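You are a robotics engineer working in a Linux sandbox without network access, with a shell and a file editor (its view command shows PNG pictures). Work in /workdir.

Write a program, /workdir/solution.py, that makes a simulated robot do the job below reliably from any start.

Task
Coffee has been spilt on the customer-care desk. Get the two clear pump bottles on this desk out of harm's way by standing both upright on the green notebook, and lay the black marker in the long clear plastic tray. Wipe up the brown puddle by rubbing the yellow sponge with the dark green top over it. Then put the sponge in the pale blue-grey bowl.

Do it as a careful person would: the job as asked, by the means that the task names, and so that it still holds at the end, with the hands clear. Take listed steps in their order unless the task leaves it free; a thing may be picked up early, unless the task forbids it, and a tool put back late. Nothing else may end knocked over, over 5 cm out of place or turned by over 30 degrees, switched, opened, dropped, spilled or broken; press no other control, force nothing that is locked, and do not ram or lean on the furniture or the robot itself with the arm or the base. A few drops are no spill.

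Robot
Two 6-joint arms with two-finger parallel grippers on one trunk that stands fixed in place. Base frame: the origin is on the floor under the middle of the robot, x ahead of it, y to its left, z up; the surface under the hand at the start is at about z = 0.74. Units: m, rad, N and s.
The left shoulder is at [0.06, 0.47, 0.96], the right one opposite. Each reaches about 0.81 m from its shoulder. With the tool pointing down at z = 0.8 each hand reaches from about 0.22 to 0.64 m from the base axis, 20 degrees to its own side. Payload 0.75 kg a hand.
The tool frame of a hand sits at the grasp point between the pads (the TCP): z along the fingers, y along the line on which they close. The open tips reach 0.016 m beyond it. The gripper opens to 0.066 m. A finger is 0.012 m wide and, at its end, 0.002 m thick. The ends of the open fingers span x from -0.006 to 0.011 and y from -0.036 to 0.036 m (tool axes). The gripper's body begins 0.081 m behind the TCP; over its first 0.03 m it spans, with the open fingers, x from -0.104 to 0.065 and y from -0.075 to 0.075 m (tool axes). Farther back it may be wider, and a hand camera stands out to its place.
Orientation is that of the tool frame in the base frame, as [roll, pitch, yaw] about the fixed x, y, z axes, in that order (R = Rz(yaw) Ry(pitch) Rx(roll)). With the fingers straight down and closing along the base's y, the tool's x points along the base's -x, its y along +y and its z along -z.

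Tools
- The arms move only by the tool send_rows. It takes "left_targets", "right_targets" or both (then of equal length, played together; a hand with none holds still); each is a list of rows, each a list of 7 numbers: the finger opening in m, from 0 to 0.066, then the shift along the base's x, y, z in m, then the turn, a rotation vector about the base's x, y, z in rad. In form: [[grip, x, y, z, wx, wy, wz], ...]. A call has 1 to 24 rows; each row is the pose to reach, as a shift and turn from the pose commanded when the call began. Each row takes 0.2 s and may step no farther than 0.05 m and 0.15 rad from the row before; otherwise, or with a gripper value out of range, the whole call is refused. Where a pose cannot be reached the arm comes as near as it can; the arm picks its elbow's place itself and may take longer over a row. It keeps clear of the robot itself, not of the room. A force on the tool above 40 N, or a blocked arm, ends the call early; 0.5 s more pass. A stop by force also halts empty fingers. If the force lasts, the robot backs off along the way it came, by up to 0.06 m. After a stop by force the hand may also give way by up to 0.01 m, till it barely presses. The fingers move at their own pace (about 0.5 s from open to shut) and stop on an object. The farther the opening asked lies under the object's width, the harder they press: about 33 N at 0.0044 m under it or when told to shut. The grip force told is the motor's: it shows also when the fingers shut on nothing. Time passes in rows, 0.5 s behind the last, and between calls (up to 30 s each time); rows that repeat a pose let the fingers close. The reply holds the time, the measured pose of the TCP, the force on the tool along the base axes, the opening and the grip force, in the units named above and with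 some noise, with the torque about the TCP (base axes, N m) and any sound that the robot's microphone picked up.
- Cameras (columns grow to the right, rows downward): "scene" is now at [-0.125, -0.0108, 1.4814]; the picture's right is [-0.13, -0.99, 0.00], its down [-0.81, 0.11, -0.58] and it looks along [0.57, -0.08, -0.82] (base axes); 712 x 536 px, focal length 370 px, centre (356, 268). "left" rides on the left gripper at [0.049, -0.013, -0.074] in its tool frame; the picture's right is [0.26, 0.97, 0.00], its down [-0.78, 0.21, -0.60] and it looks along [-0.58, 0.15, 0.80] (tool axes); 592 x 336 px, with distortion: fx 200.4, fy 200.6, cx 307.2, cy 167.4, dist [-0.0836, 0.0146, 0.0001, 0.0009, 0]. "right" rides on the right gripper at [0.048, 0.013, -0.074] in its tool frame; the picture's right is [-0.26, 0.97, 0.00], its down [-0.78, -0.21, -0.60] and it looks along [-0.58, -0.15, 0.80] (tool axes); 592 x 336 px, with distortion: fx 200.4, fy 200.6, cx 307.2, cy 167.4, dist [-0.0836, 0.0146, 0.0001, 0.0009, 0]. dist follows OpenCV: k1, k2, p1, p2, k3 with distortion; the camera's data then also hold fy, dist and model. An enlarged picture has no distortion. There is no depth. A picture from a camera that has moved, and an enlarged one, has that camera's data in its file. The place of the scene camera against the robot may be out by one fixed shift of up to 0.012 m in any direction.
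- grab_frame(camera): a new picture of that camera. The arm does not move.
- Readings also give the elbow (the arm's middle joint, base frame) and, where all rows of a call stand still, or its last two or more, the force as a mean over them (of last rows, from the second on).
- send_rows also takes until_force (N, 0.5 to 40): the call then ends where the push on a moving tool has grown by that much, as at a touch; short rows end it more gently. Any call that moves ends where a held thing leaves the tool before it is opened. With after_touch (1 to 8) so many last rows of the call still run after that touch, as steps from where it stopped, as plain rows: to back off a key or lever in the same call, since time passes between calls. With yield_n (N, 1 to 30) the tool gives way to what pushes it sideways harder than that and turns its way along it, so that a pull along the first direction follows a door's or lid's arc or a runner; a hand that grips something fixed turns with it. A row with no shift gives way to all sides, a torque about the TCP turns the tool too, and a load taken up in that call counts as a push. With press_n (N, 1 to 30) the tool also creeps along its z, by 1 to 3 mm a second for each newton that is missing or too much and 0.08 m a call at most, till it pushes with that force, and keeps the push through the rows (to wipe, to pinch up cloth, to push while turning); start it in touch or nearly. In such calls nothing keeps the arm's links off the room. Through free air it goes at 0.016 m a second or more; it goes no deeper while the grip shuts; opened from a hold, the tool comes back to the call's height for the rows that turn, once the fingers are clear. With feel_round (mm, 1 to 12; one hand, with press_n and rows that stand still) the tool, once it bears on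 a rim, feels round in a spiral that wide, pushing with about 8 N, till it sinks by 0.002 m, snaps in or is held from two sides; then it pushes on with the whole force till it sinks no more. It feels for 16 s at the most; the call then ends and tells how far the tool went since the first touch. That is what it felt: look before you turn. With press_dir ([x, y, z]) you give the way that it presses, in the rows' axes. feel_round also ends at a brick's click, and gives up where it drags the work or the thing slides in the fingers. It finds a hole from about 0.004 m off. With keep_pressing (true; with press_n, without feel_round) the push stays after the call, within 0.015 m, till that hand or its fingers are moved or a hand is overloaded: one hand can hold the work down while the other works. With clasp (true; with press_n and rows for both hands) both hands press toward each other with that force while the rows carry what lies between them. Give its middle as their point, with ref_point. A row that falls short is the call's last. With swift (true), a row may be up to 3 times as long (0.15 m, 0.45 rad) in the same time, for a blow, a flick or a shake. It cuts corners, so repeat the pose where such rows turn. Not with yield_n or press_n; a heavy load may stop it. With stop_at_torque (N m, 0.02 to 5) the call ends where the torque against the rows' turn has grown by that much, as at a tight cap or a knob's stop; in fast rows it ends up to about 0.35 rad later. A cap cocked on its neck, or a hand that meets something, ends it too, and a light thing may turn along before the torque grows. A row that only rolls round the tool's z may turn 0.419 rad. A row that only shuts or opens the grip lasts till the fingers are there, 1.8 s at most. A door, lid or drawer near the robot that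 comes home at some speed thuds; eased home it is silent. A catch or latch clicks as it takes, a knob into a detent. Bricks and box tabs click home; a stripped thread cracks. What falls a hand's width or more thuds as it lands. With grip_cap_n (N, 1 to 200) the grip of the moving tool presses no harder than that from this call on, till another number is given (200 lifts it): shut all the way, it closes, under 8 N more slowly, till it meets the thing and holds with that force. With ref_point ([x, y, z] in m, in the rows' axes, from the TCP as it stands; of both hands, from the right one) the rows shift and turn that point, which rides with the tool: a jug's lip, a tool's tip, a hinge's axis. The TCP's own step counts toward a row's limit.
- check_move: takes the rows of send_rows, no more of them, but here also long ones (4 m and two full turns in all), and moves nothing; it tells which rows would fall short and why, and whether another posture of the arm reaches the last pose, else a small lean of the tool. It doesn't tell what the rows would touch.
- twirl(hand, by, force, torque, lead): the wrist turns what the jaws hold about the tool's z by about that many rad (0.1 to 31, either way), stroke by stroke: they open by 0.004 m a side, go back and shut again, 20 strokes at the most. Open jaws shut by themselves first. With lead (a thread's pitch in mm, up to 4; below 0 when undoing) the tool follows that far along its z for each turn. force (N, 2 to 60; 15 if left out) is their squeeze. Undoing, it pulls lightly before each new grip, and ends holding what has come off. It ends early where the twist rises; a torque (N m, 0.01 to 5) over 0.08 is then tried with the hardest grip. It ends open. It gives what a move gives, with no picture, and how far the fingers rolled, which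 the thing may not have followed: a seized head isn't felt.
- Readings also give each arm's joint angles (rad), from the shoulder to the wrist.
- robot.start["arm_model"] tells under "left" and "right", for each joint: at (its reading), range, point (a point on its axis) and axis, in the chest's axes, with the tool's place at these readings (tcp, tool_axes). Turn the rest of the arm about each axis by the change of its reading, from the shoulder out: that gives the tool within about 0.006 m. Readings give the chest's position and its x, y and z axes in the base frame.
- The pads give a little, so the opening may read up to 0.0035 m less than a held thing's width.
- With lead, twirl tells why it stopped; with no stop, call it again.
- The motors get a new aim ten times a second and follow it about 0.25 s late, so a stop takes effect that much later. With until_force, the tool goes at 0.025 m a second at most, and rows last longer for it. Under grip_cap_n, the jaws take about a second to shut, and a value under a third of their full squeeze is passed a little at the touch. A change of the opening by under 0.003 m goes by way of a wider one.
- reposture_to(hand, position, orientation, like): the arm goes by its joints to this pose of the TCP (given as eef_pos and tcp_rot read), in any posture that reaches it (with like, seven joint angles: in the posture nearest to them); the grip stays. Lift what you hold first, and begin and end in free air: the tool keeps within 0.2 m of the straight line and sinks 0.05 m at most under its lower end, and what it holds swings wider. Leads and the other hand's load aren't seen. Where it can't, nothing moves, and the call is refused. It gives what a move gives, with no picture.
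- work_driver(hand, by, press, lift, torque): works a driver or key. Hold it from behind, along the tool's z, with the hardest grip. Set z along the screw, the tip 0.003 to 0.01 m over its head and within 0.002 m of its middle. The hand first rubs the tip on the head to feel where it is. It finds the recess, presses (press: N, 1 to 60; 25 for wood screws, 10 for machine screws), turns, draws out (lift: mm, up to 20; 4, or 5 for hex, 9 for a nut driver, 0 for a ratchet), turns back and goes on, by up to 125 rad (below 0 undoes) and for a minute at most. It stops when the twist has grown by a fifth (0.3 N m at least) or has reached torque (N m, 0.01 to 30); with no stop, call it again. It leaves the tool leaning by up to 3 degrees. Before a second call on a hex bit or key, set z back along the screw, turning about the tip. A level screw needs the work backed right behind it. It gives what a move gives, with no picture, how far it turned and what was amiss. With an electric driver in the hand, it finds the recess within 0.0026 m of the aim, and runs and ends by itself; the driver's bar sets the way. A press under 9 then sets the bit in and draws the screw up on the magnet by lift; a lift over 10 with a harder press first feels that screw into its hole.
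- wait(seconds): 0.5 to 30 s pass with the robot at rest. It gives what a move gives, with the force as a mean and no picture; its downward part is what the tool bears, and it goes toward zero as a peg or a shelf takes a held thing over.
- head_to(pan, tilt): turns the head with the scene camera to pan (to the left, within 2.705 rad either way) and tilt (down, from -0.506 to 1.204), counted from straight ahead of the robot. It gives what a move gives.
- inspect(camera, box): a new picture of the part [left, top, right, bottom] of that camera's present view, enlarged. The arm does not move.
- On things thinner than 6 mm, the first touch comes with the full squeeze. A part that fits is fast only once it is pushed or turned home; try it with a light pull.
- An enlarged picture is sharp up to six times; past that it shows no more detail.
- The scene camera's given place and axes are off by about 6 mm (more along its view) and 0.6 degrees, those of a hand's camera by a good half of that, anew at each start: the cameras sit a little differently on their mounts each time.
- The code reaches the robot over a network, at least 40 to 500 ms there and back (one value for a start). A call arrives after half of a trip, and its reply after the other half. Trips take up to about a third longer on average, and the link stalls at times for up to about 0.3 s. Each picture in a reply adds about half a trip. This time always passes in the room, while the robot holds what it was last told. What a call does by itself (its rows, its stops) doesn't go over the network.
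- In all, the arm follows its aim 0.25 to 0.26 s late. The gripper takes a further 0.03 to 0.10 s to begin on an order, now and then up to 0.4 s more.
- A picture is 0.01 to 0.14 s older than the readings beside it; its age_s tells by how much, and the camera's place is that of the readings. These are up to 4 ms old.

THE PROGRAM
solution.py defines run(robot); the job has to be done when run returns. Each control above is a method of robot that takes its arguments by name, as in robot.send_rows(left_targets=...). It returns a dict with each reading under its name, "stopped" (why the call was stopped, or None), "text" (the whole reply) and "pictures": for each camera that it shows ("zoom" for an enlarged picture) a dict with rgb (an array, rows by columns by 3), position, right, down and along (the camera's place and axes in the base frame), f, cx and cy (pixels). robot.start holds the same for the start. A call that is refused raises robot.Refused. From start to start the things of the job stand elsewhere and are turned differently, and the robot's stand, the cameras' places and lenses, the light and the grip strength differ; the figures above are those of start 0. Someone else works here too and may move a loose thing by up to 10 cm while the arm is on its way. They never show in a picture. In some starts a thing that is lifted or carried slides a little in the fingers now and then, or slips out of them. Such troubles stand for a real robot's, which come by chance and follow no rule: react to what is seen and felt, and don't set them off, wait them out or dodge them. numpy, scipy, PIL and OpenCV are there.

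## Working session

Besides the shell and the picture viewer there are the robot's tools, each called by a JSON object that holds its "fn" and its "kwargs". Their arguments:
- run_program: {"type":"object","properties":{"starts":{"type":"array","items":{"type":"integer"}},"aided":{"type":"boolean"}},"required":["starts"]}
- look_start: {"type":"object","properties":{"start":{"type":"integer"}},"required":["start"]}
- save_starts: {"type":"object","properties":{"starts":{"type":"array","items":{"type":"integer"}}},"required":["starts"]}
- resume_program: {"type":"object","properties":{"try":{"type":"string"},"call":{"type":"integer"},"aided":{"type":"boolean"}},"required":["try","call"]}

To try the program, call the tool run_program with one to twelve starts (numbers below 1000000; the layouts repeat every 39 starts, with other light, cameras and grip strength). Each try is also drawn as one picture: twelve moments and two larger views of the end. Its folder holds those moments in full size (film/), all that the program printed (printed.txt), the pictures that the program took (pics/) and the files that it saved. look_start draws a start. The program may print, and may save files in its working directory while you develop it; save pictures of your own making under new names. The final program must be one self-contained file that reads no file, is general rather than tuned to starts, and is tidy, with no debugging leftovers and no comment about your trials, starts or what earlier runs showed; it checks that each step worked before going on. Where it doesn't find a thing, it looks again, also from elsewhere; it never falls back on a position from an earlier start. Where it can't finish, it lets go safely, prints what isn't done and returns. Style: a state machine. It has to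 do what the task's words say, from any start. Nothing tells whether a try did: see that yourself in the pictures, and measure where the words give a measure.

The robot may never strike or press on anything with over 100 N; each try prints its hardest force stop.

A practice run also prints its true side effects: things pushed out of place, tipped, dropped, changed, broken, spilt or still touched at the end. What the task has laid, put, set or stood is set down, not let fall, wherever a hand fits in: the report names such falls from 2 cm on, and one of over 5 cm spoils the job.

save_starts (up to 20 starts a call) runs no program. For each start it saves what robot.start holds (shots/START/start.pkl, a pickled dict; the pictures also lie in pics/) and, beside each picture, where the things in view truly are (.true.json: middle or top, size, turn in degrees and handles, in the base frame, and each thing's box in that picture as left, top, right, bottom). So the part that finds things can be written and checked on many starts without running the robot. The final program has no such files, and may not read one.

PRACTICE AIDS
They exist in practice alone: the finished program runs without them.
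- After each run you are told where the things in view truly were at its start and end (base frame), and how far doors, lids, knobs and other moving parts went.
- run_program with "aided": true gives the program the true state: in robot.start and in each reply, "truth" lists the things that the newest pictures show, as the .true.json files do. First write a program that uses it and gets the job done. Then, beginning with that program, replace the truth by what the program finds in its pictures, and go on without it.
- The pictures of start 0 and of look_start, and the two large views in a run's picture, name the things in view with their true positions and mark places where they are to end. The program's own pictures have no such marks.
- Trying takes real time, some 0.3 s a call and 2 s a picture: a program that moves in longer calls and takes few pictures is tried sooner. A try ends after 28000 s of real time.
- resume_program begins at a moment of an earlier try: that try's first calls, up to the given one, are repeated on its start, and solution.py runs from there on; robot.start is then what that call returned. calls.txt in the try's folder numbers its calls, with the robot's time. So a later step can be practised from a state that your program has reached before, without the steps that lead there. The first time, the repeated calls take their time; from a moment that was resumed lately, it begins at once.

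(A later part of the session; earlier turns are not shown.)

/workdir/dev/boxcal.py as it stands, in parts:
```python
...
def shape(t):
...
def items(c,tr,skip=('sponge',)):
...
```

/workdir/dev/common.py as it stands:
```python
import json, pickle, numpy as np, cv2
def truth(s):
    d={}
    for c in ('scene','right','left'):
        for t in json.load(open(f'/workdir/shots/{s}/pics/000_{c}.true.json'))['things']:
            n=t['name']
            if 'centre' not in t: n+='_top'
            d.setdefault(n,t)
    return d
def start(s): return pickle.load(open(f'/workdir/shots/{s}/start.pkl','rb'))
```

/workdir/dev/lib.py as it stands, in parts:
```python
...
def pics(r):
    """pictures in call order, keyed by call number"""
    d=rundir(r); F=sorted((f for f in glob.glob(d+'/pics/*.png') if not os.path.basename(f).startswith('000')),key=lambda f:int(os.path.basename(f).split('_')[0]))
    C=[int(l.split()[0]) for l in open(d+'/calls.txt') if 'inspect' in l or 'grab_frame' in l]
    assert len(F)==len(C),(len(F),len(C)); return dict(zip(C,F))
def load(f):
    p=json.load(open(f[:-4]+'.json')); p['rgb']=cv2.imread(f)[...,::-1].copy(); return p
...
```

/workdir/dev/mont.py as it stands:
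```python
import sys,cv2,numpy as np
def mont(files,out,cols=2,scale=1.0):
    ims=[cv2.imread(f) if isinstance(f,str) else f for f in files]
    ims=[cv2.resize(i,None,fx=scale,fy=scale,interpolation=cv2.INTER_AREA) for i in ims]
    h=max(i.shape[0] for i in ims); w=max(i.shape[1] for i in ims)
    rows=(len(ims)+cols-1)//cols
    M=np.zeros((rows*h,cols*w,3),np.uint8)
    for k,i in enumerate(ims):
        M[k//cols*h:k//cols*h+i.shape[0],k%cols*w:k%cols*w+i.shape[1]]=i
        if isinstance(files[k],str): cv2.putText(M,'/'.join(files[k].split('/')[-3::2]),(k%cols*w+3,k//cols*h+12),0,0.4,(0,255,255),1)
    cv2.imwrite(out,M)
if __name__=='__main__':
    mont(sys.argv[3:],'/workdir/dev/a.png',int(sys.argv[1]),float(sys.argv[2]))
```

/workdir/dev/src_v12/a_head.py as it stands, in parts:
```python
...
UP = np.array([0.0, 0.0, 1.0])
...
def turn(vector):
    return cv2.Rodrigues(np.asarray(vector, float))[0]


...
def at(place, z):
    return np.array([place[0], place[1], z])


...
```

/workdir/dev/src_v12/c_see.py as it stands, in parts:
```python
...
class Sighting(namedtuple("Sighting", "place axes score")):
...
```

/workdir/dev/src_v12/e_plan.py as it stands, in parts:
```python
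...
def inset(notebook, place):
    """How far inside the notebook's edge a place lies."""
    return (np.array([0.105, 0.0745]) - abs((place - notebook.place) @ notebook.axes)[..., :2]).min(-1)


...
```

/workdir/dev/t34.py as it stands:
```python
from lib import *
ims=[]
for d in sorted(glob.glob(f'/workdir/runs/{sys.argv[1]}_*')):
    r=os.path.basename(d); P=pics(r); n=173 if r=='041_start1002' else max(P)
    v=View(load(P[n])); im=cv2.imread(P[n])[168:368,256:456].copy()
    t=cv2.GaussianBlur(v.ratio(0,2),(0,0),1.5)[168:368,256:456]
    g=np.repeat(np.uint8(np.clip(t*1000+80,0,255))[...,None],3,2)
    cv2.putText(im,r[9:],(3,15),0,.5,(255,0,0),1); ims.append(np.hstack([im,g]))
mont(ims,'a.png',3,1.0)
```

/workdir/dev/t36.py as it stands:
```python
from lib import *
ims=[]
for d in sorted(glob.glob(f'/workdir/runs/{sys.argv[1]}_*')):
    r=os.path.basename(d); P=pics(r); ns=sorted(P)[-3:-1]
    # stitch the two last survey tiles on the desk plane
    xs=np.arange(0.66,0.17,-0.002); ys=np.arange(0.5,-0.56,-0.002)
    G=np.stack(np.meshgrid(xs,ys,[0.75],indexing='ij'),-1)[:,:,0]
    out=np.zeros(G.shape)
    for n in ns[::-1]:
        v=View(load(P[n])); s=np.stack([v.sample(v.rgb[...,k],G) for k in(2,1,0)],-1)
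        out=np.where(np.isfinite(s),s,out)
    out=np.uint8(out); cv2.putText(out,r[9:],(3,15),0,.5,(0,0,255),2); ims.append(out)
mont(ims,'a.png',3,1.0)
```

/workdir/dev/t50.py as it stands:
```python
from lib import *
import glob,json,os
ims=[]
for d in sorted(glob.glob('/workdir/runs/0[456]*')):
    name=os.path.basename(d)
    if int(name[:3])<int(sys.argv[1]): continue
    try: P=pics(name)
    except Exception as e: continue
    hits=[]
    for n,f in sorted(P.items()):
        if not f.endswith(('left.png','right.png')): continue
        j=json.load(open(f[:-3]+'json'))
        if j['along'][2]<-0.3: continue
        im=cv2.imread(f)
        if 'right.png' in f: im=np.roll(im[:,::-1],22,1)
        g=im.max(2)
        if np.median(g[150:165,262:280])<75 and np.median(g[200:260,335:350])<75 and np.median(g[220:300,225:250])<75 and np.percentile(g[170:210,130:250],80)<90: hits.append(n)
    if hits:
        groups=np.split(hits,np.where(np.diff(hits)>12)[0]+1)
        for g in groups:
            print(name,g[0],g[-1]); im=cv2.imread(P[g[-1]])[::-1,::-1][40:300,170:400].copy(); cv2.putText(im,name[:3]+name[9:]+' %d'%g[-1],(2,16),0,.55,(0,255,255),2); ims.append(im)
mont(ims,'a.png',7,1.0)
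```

```bash
cd /workdir/dev; python t36.py 074; cp a.png b.png; python t34.py 074; python - <<'EOF'
import cv2,numpy as np
a,b=cv2.imread('a.png'),cv2.imread('b.png')
a=cv2.resize(a,(795,530)); a=np.hstack([a,np.zeros((530,b.shape[1]-795,3),np.uint8)])
cv2.imwrite('b.png',np.vstack([b,a]))
from lib import *
for r in ('074_start1085','074_start1107'):
    P=pics(r); print(r,' '.join('%d%s'%(n,os.path.basename(f).split('_')[1][0]) for n,f in P.items() if 12<n<125))
EOF
cmp solution_073.py ../solution.py && cmp ../solution.py ../runs/074_start1107/solution.py && echo same; grep -n "open(\|pickle\|truth\|import\|print(" ../solution.py; grep -n -i "start [0-9]\|trial\|debug\|todo\|earlier run" ../solution.py
```

```text
074_start1085 13z 16l 18l 21l 23l 26l 34z 35z 37z 38z 41l 43l 45l 47l 50l 51z 52z 54l 56l 58l 60l 62l 64l 66l 68l 69z 78z 79z 81z 82z 85r 87r 89r 92r 93z 94z 96r 98r 100r 102r 104r 106r 108r 110r 112r 114r 115z
074_start1107 13z 16l 18l 20l 22l 23z 26l 27z 28z 30l 32l 34l 36l 38l 40l 42l 44l 45z 55z 56z 58z 59z 62l 64l 66l 68l 76z 77z 79z 80z 83l 85l 90l 93l 96l 98l 100l 101z 102z 104l 106l 108l 110l 112l 114l 116l 118l 120l 122l 123z
same
8:from collections import Counter, namedtuple
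9:from contextlib import suppress
11:import cv2
12:import numpy as np
13:from scipy.ndimage import map_coordinates
14:from scipy.spatial import KDTree
15:from scipy.spatial.transform import Rotation
976:                print(f"Setback in {state.__name__}: {trouble}")
1138:        print("Not done:", "; ".join(GOALS[GOALS.index(self.goal):]))
1142:        print(f"Not done: {'; '.join(undone)}" if undone else "The job is done.")
```

View /workdir/dev/b.png

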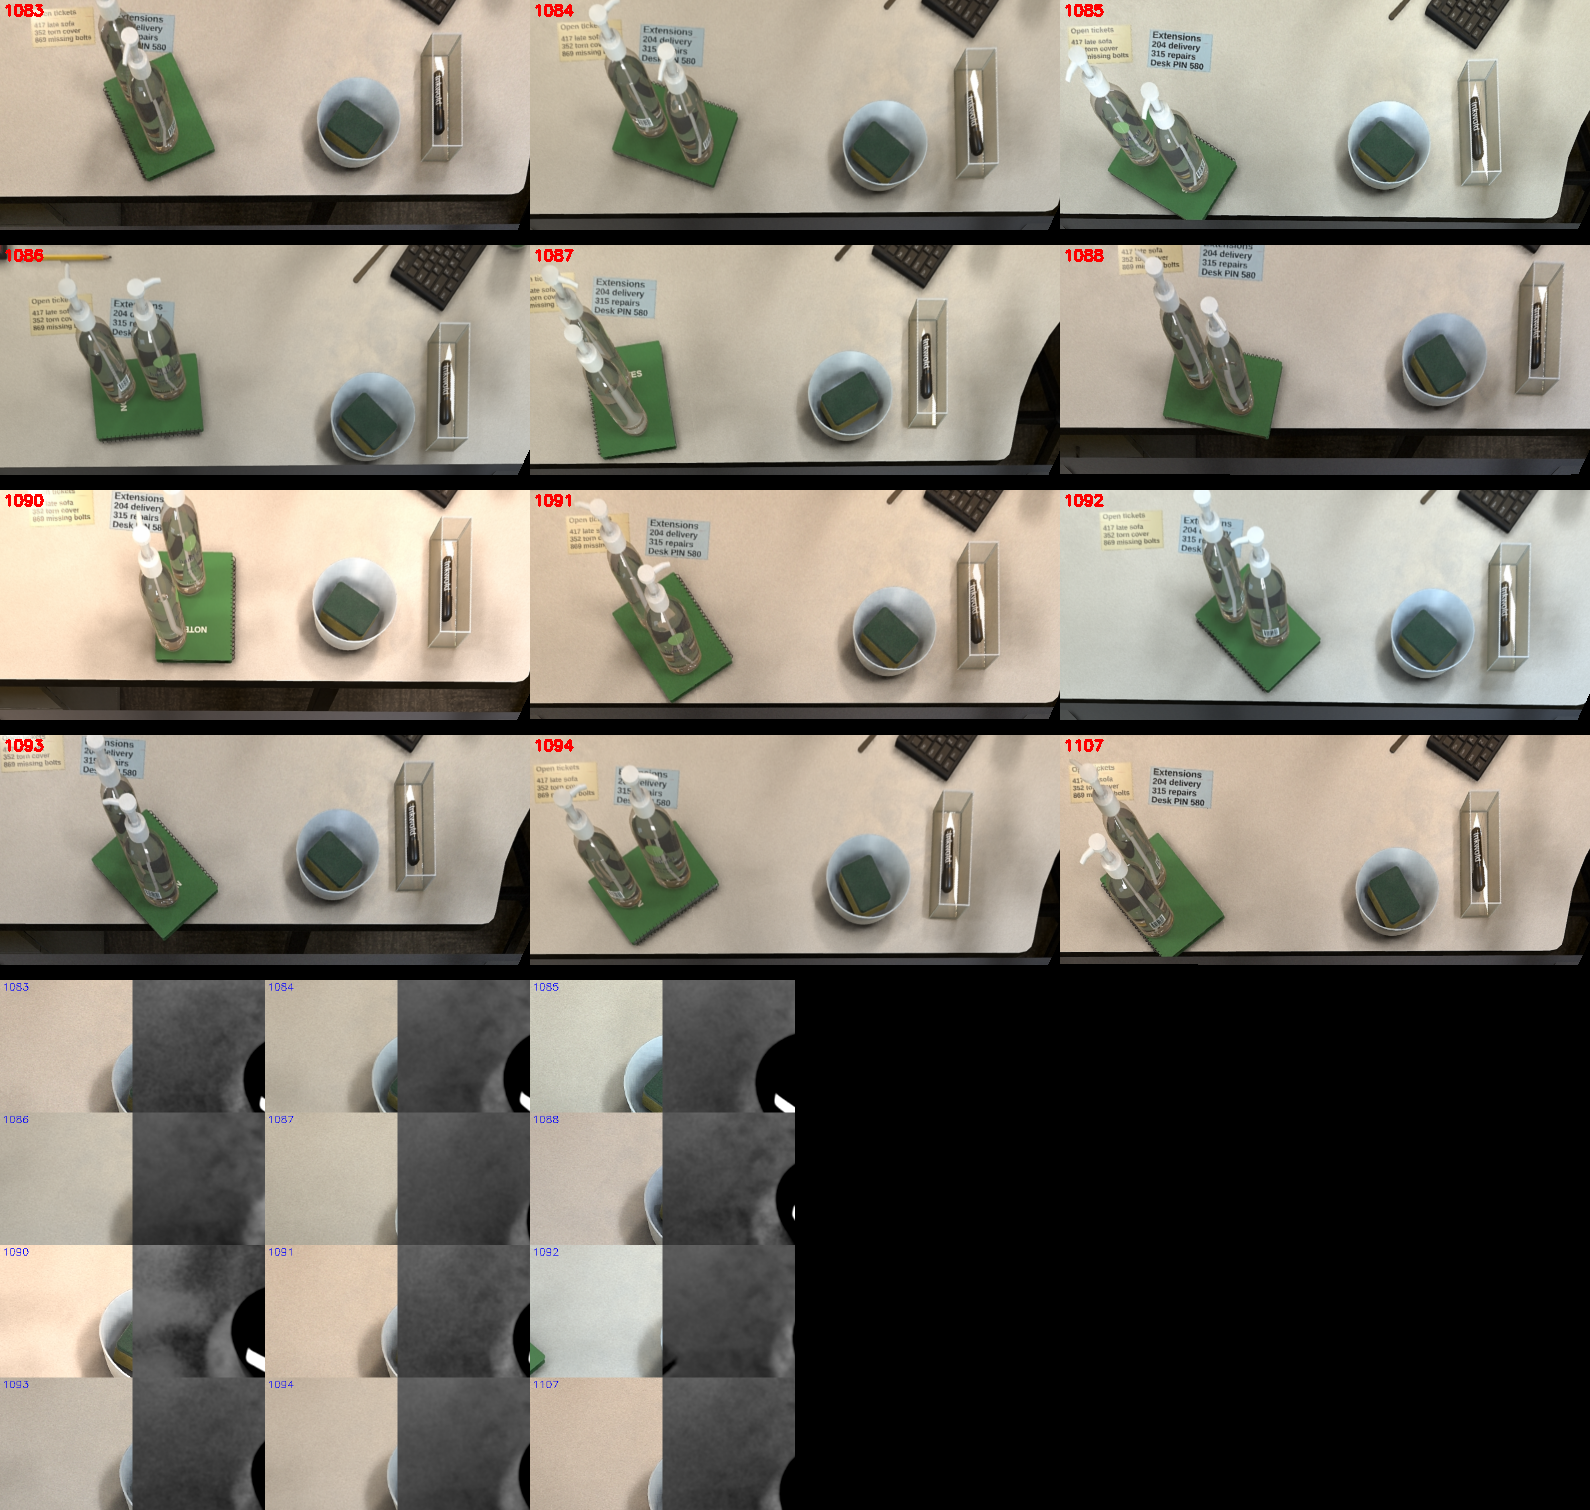

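```bash
cd /workdir/dev; python - <<'EOF'
from lib import *
E={1072:((.288,.099,21),(.259,.147),(.345,.068)),1073:((.388,.156,-123),(.356,.187),(.413,.108)),1074:((.341,.166,76),(.391,.166),(.29,.171)),1075:((.337,.21,-57),(.377,.234),(.308,.177)),1076:((.327,.077,61),(.291,.122),(.377,.065)),1077:((.327,.18,62),(.3,.214),(.347,.135)),1078:((.331,.202,-58),(.363,.236),(.293,.165)),1079:((.402,.33,-164),(.387,.274),(.402,.389)),1080:((.353,.266,177),(.358,.315),(.336,.227)),1081:((.328,.139,-1),(.341,.188),(.316,.089)),1082:((.202,.321,-35),(.221,.282),(.22,.364)),1089:((.341,.455,-122),(.39,.448),(.283,.465)),
1083:((.432,.178,-66),(.472,.21),(.388,.165)),1084:((.386,.201,160),(.393,.244),(.348,.154)),1085:((.322,.269,149),(.342,.322),(.3,.226)),1086:((.348,.199,5),(.361,.245),(.367,.154)),1087:((.35,.298,-82),(.382,.314),(.308,.288)),1088:((.352,.175,169),(.373,.216),(.327,.143)),1090:((.418,.104,90),(.46,.112),(.36,.148)),1091:((.358,.216,124),(.392,.256),(.307,.193)),1092:((.369,.113,-45),(.404,.157),(.358,.083)),1093:((.374,.173,132),(.409,.202),(.331,.161)),1094:((.363,.242,35),(.336,.293),(.375,.204)),1107:((.331,.297,-51),(.371,.308),(.28,.301))}
print(sorted((round(1000*min(inset(Sighting(at(n,0),turn(UP*np.radians(n[2]+90)),1),at(b,0)) for b in bs)),k) for k,(n,*bs) in E.items())[:6])
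ims=[]
for r,ns in (('074_start1085',(26,34)),('074_start1107',(68,76))):
    P=pics(r)
    for n in ns:
        im=cv2.imread(P[n]); im=cv2.resize(im,(int(im.shape[1]*260/im.shape[0]),260)); cv2.putText(im,'%s %d'%(r[9:],n),(5,20),0,.6,(0,255,255),2); ims.append(im)
cv2.imwrite('b.png',np.hstack(ims))
EOF
python t50.py 73 | tr '\n' ';'; python - <<'EOF'
import cv2,numpy as np
a,b=cv2.imread('/workdir/dev/a.png'),cv2.imread('/workdir/dev/b.png')
a=cv2.resize(a,None,fx=.7,fy=.7); a=np.hstack([a,np.zeros((a.shape[0],b.shape[1]-a.shape[1],3),np.uint8)])
cv2.imwrite('/workdir/dev/b.png',np.vstack([b,a]))
EOF
```

```text
[(31, 1090), (32, 1072), (37, 1082), (39, 1107), (44, 1077), (45, 1079)]Traceback (most recent call last):
  File "/workdir/dev/t50.py", line 22, in <module>
    mont(ims,'a.png',7,1.0)
    ~~~~^^^^^^^^^^^^^^^^^^^
  File "/workdir/dev/mont.py", line 5, in mont
    h=max(i.shape[0] for i in ims); w=max(i.shape[1] for i in ims)
ValueError: max() iterable argument is empty
```

View /workdir/dev/b.png

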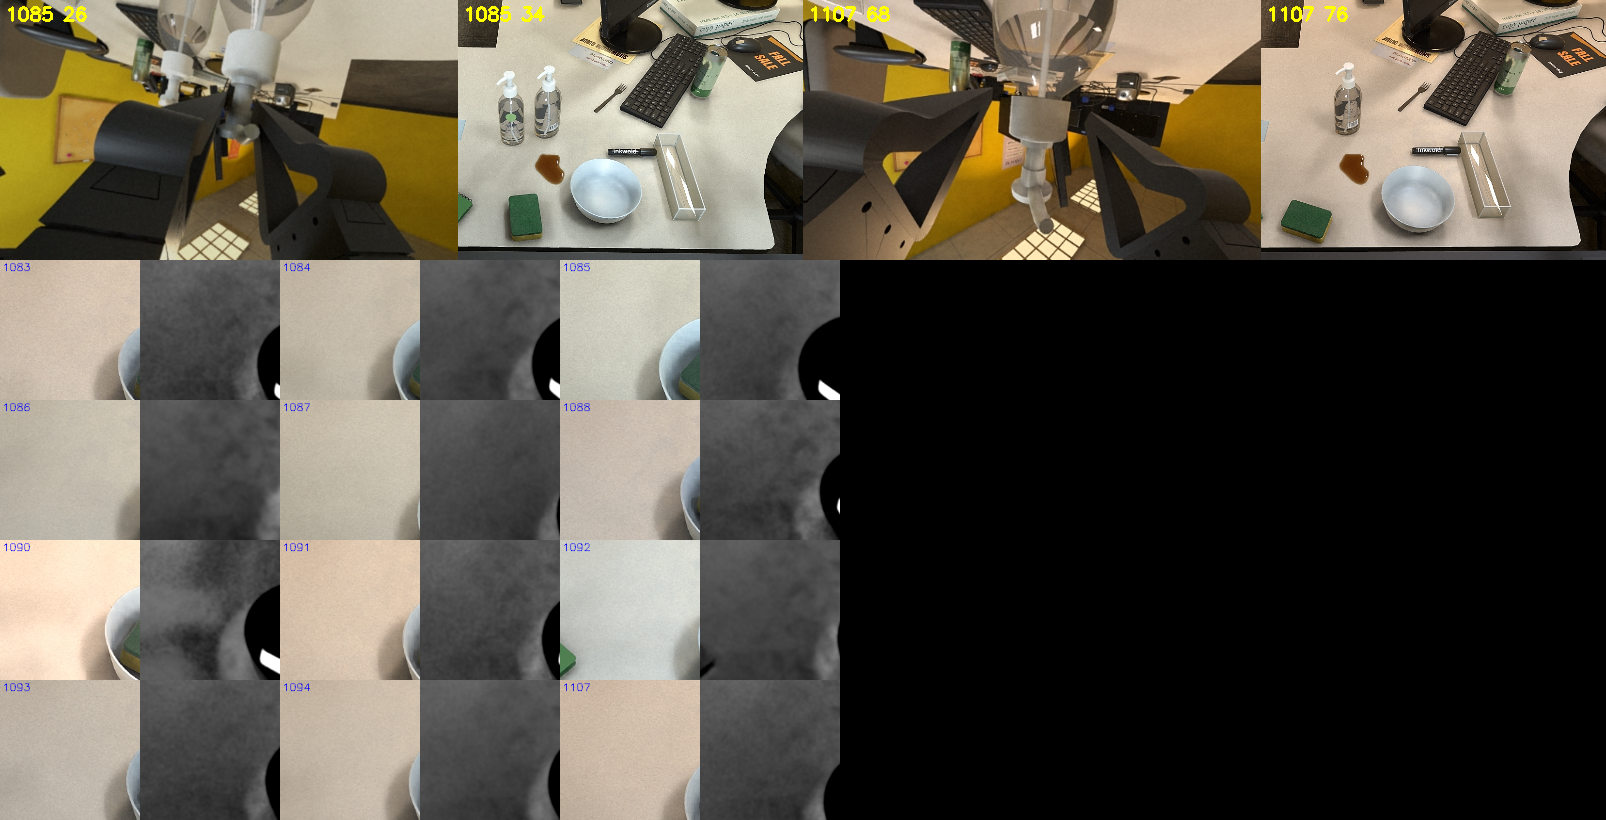

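```bash
cd /workdir/dev; python - <<'EOF'
from lib import *
for d in sorted(glob.glob('/workdir/runs/07[34]*')):
    r=os.path.basename(d); P=pics(r); ns=sorted(P)
    hits=[(a,b) for a,b in zip(ns,ns[1:]) if b-a>13 and P[b].endswith(('left.png','right.png')) and json.load(open(P[b][:-3]+'json'))['along'][2]>-0.3]
    if hits: print(r,'unhook',hits)
print('scanned')
EOF
sed -i 's/0\[456\]\*/0[4567]*/' t50.py; python t50.py 73 | tr '\n' ';'; cmp solution_073.py ../solution.py && echo same
```

```text
074_start1087 unhook [(99, 125)]
scanned
073_start1077 35 35;074_start1085 26 26;074_start1087 68 98;074_start1091 88 88;same
```

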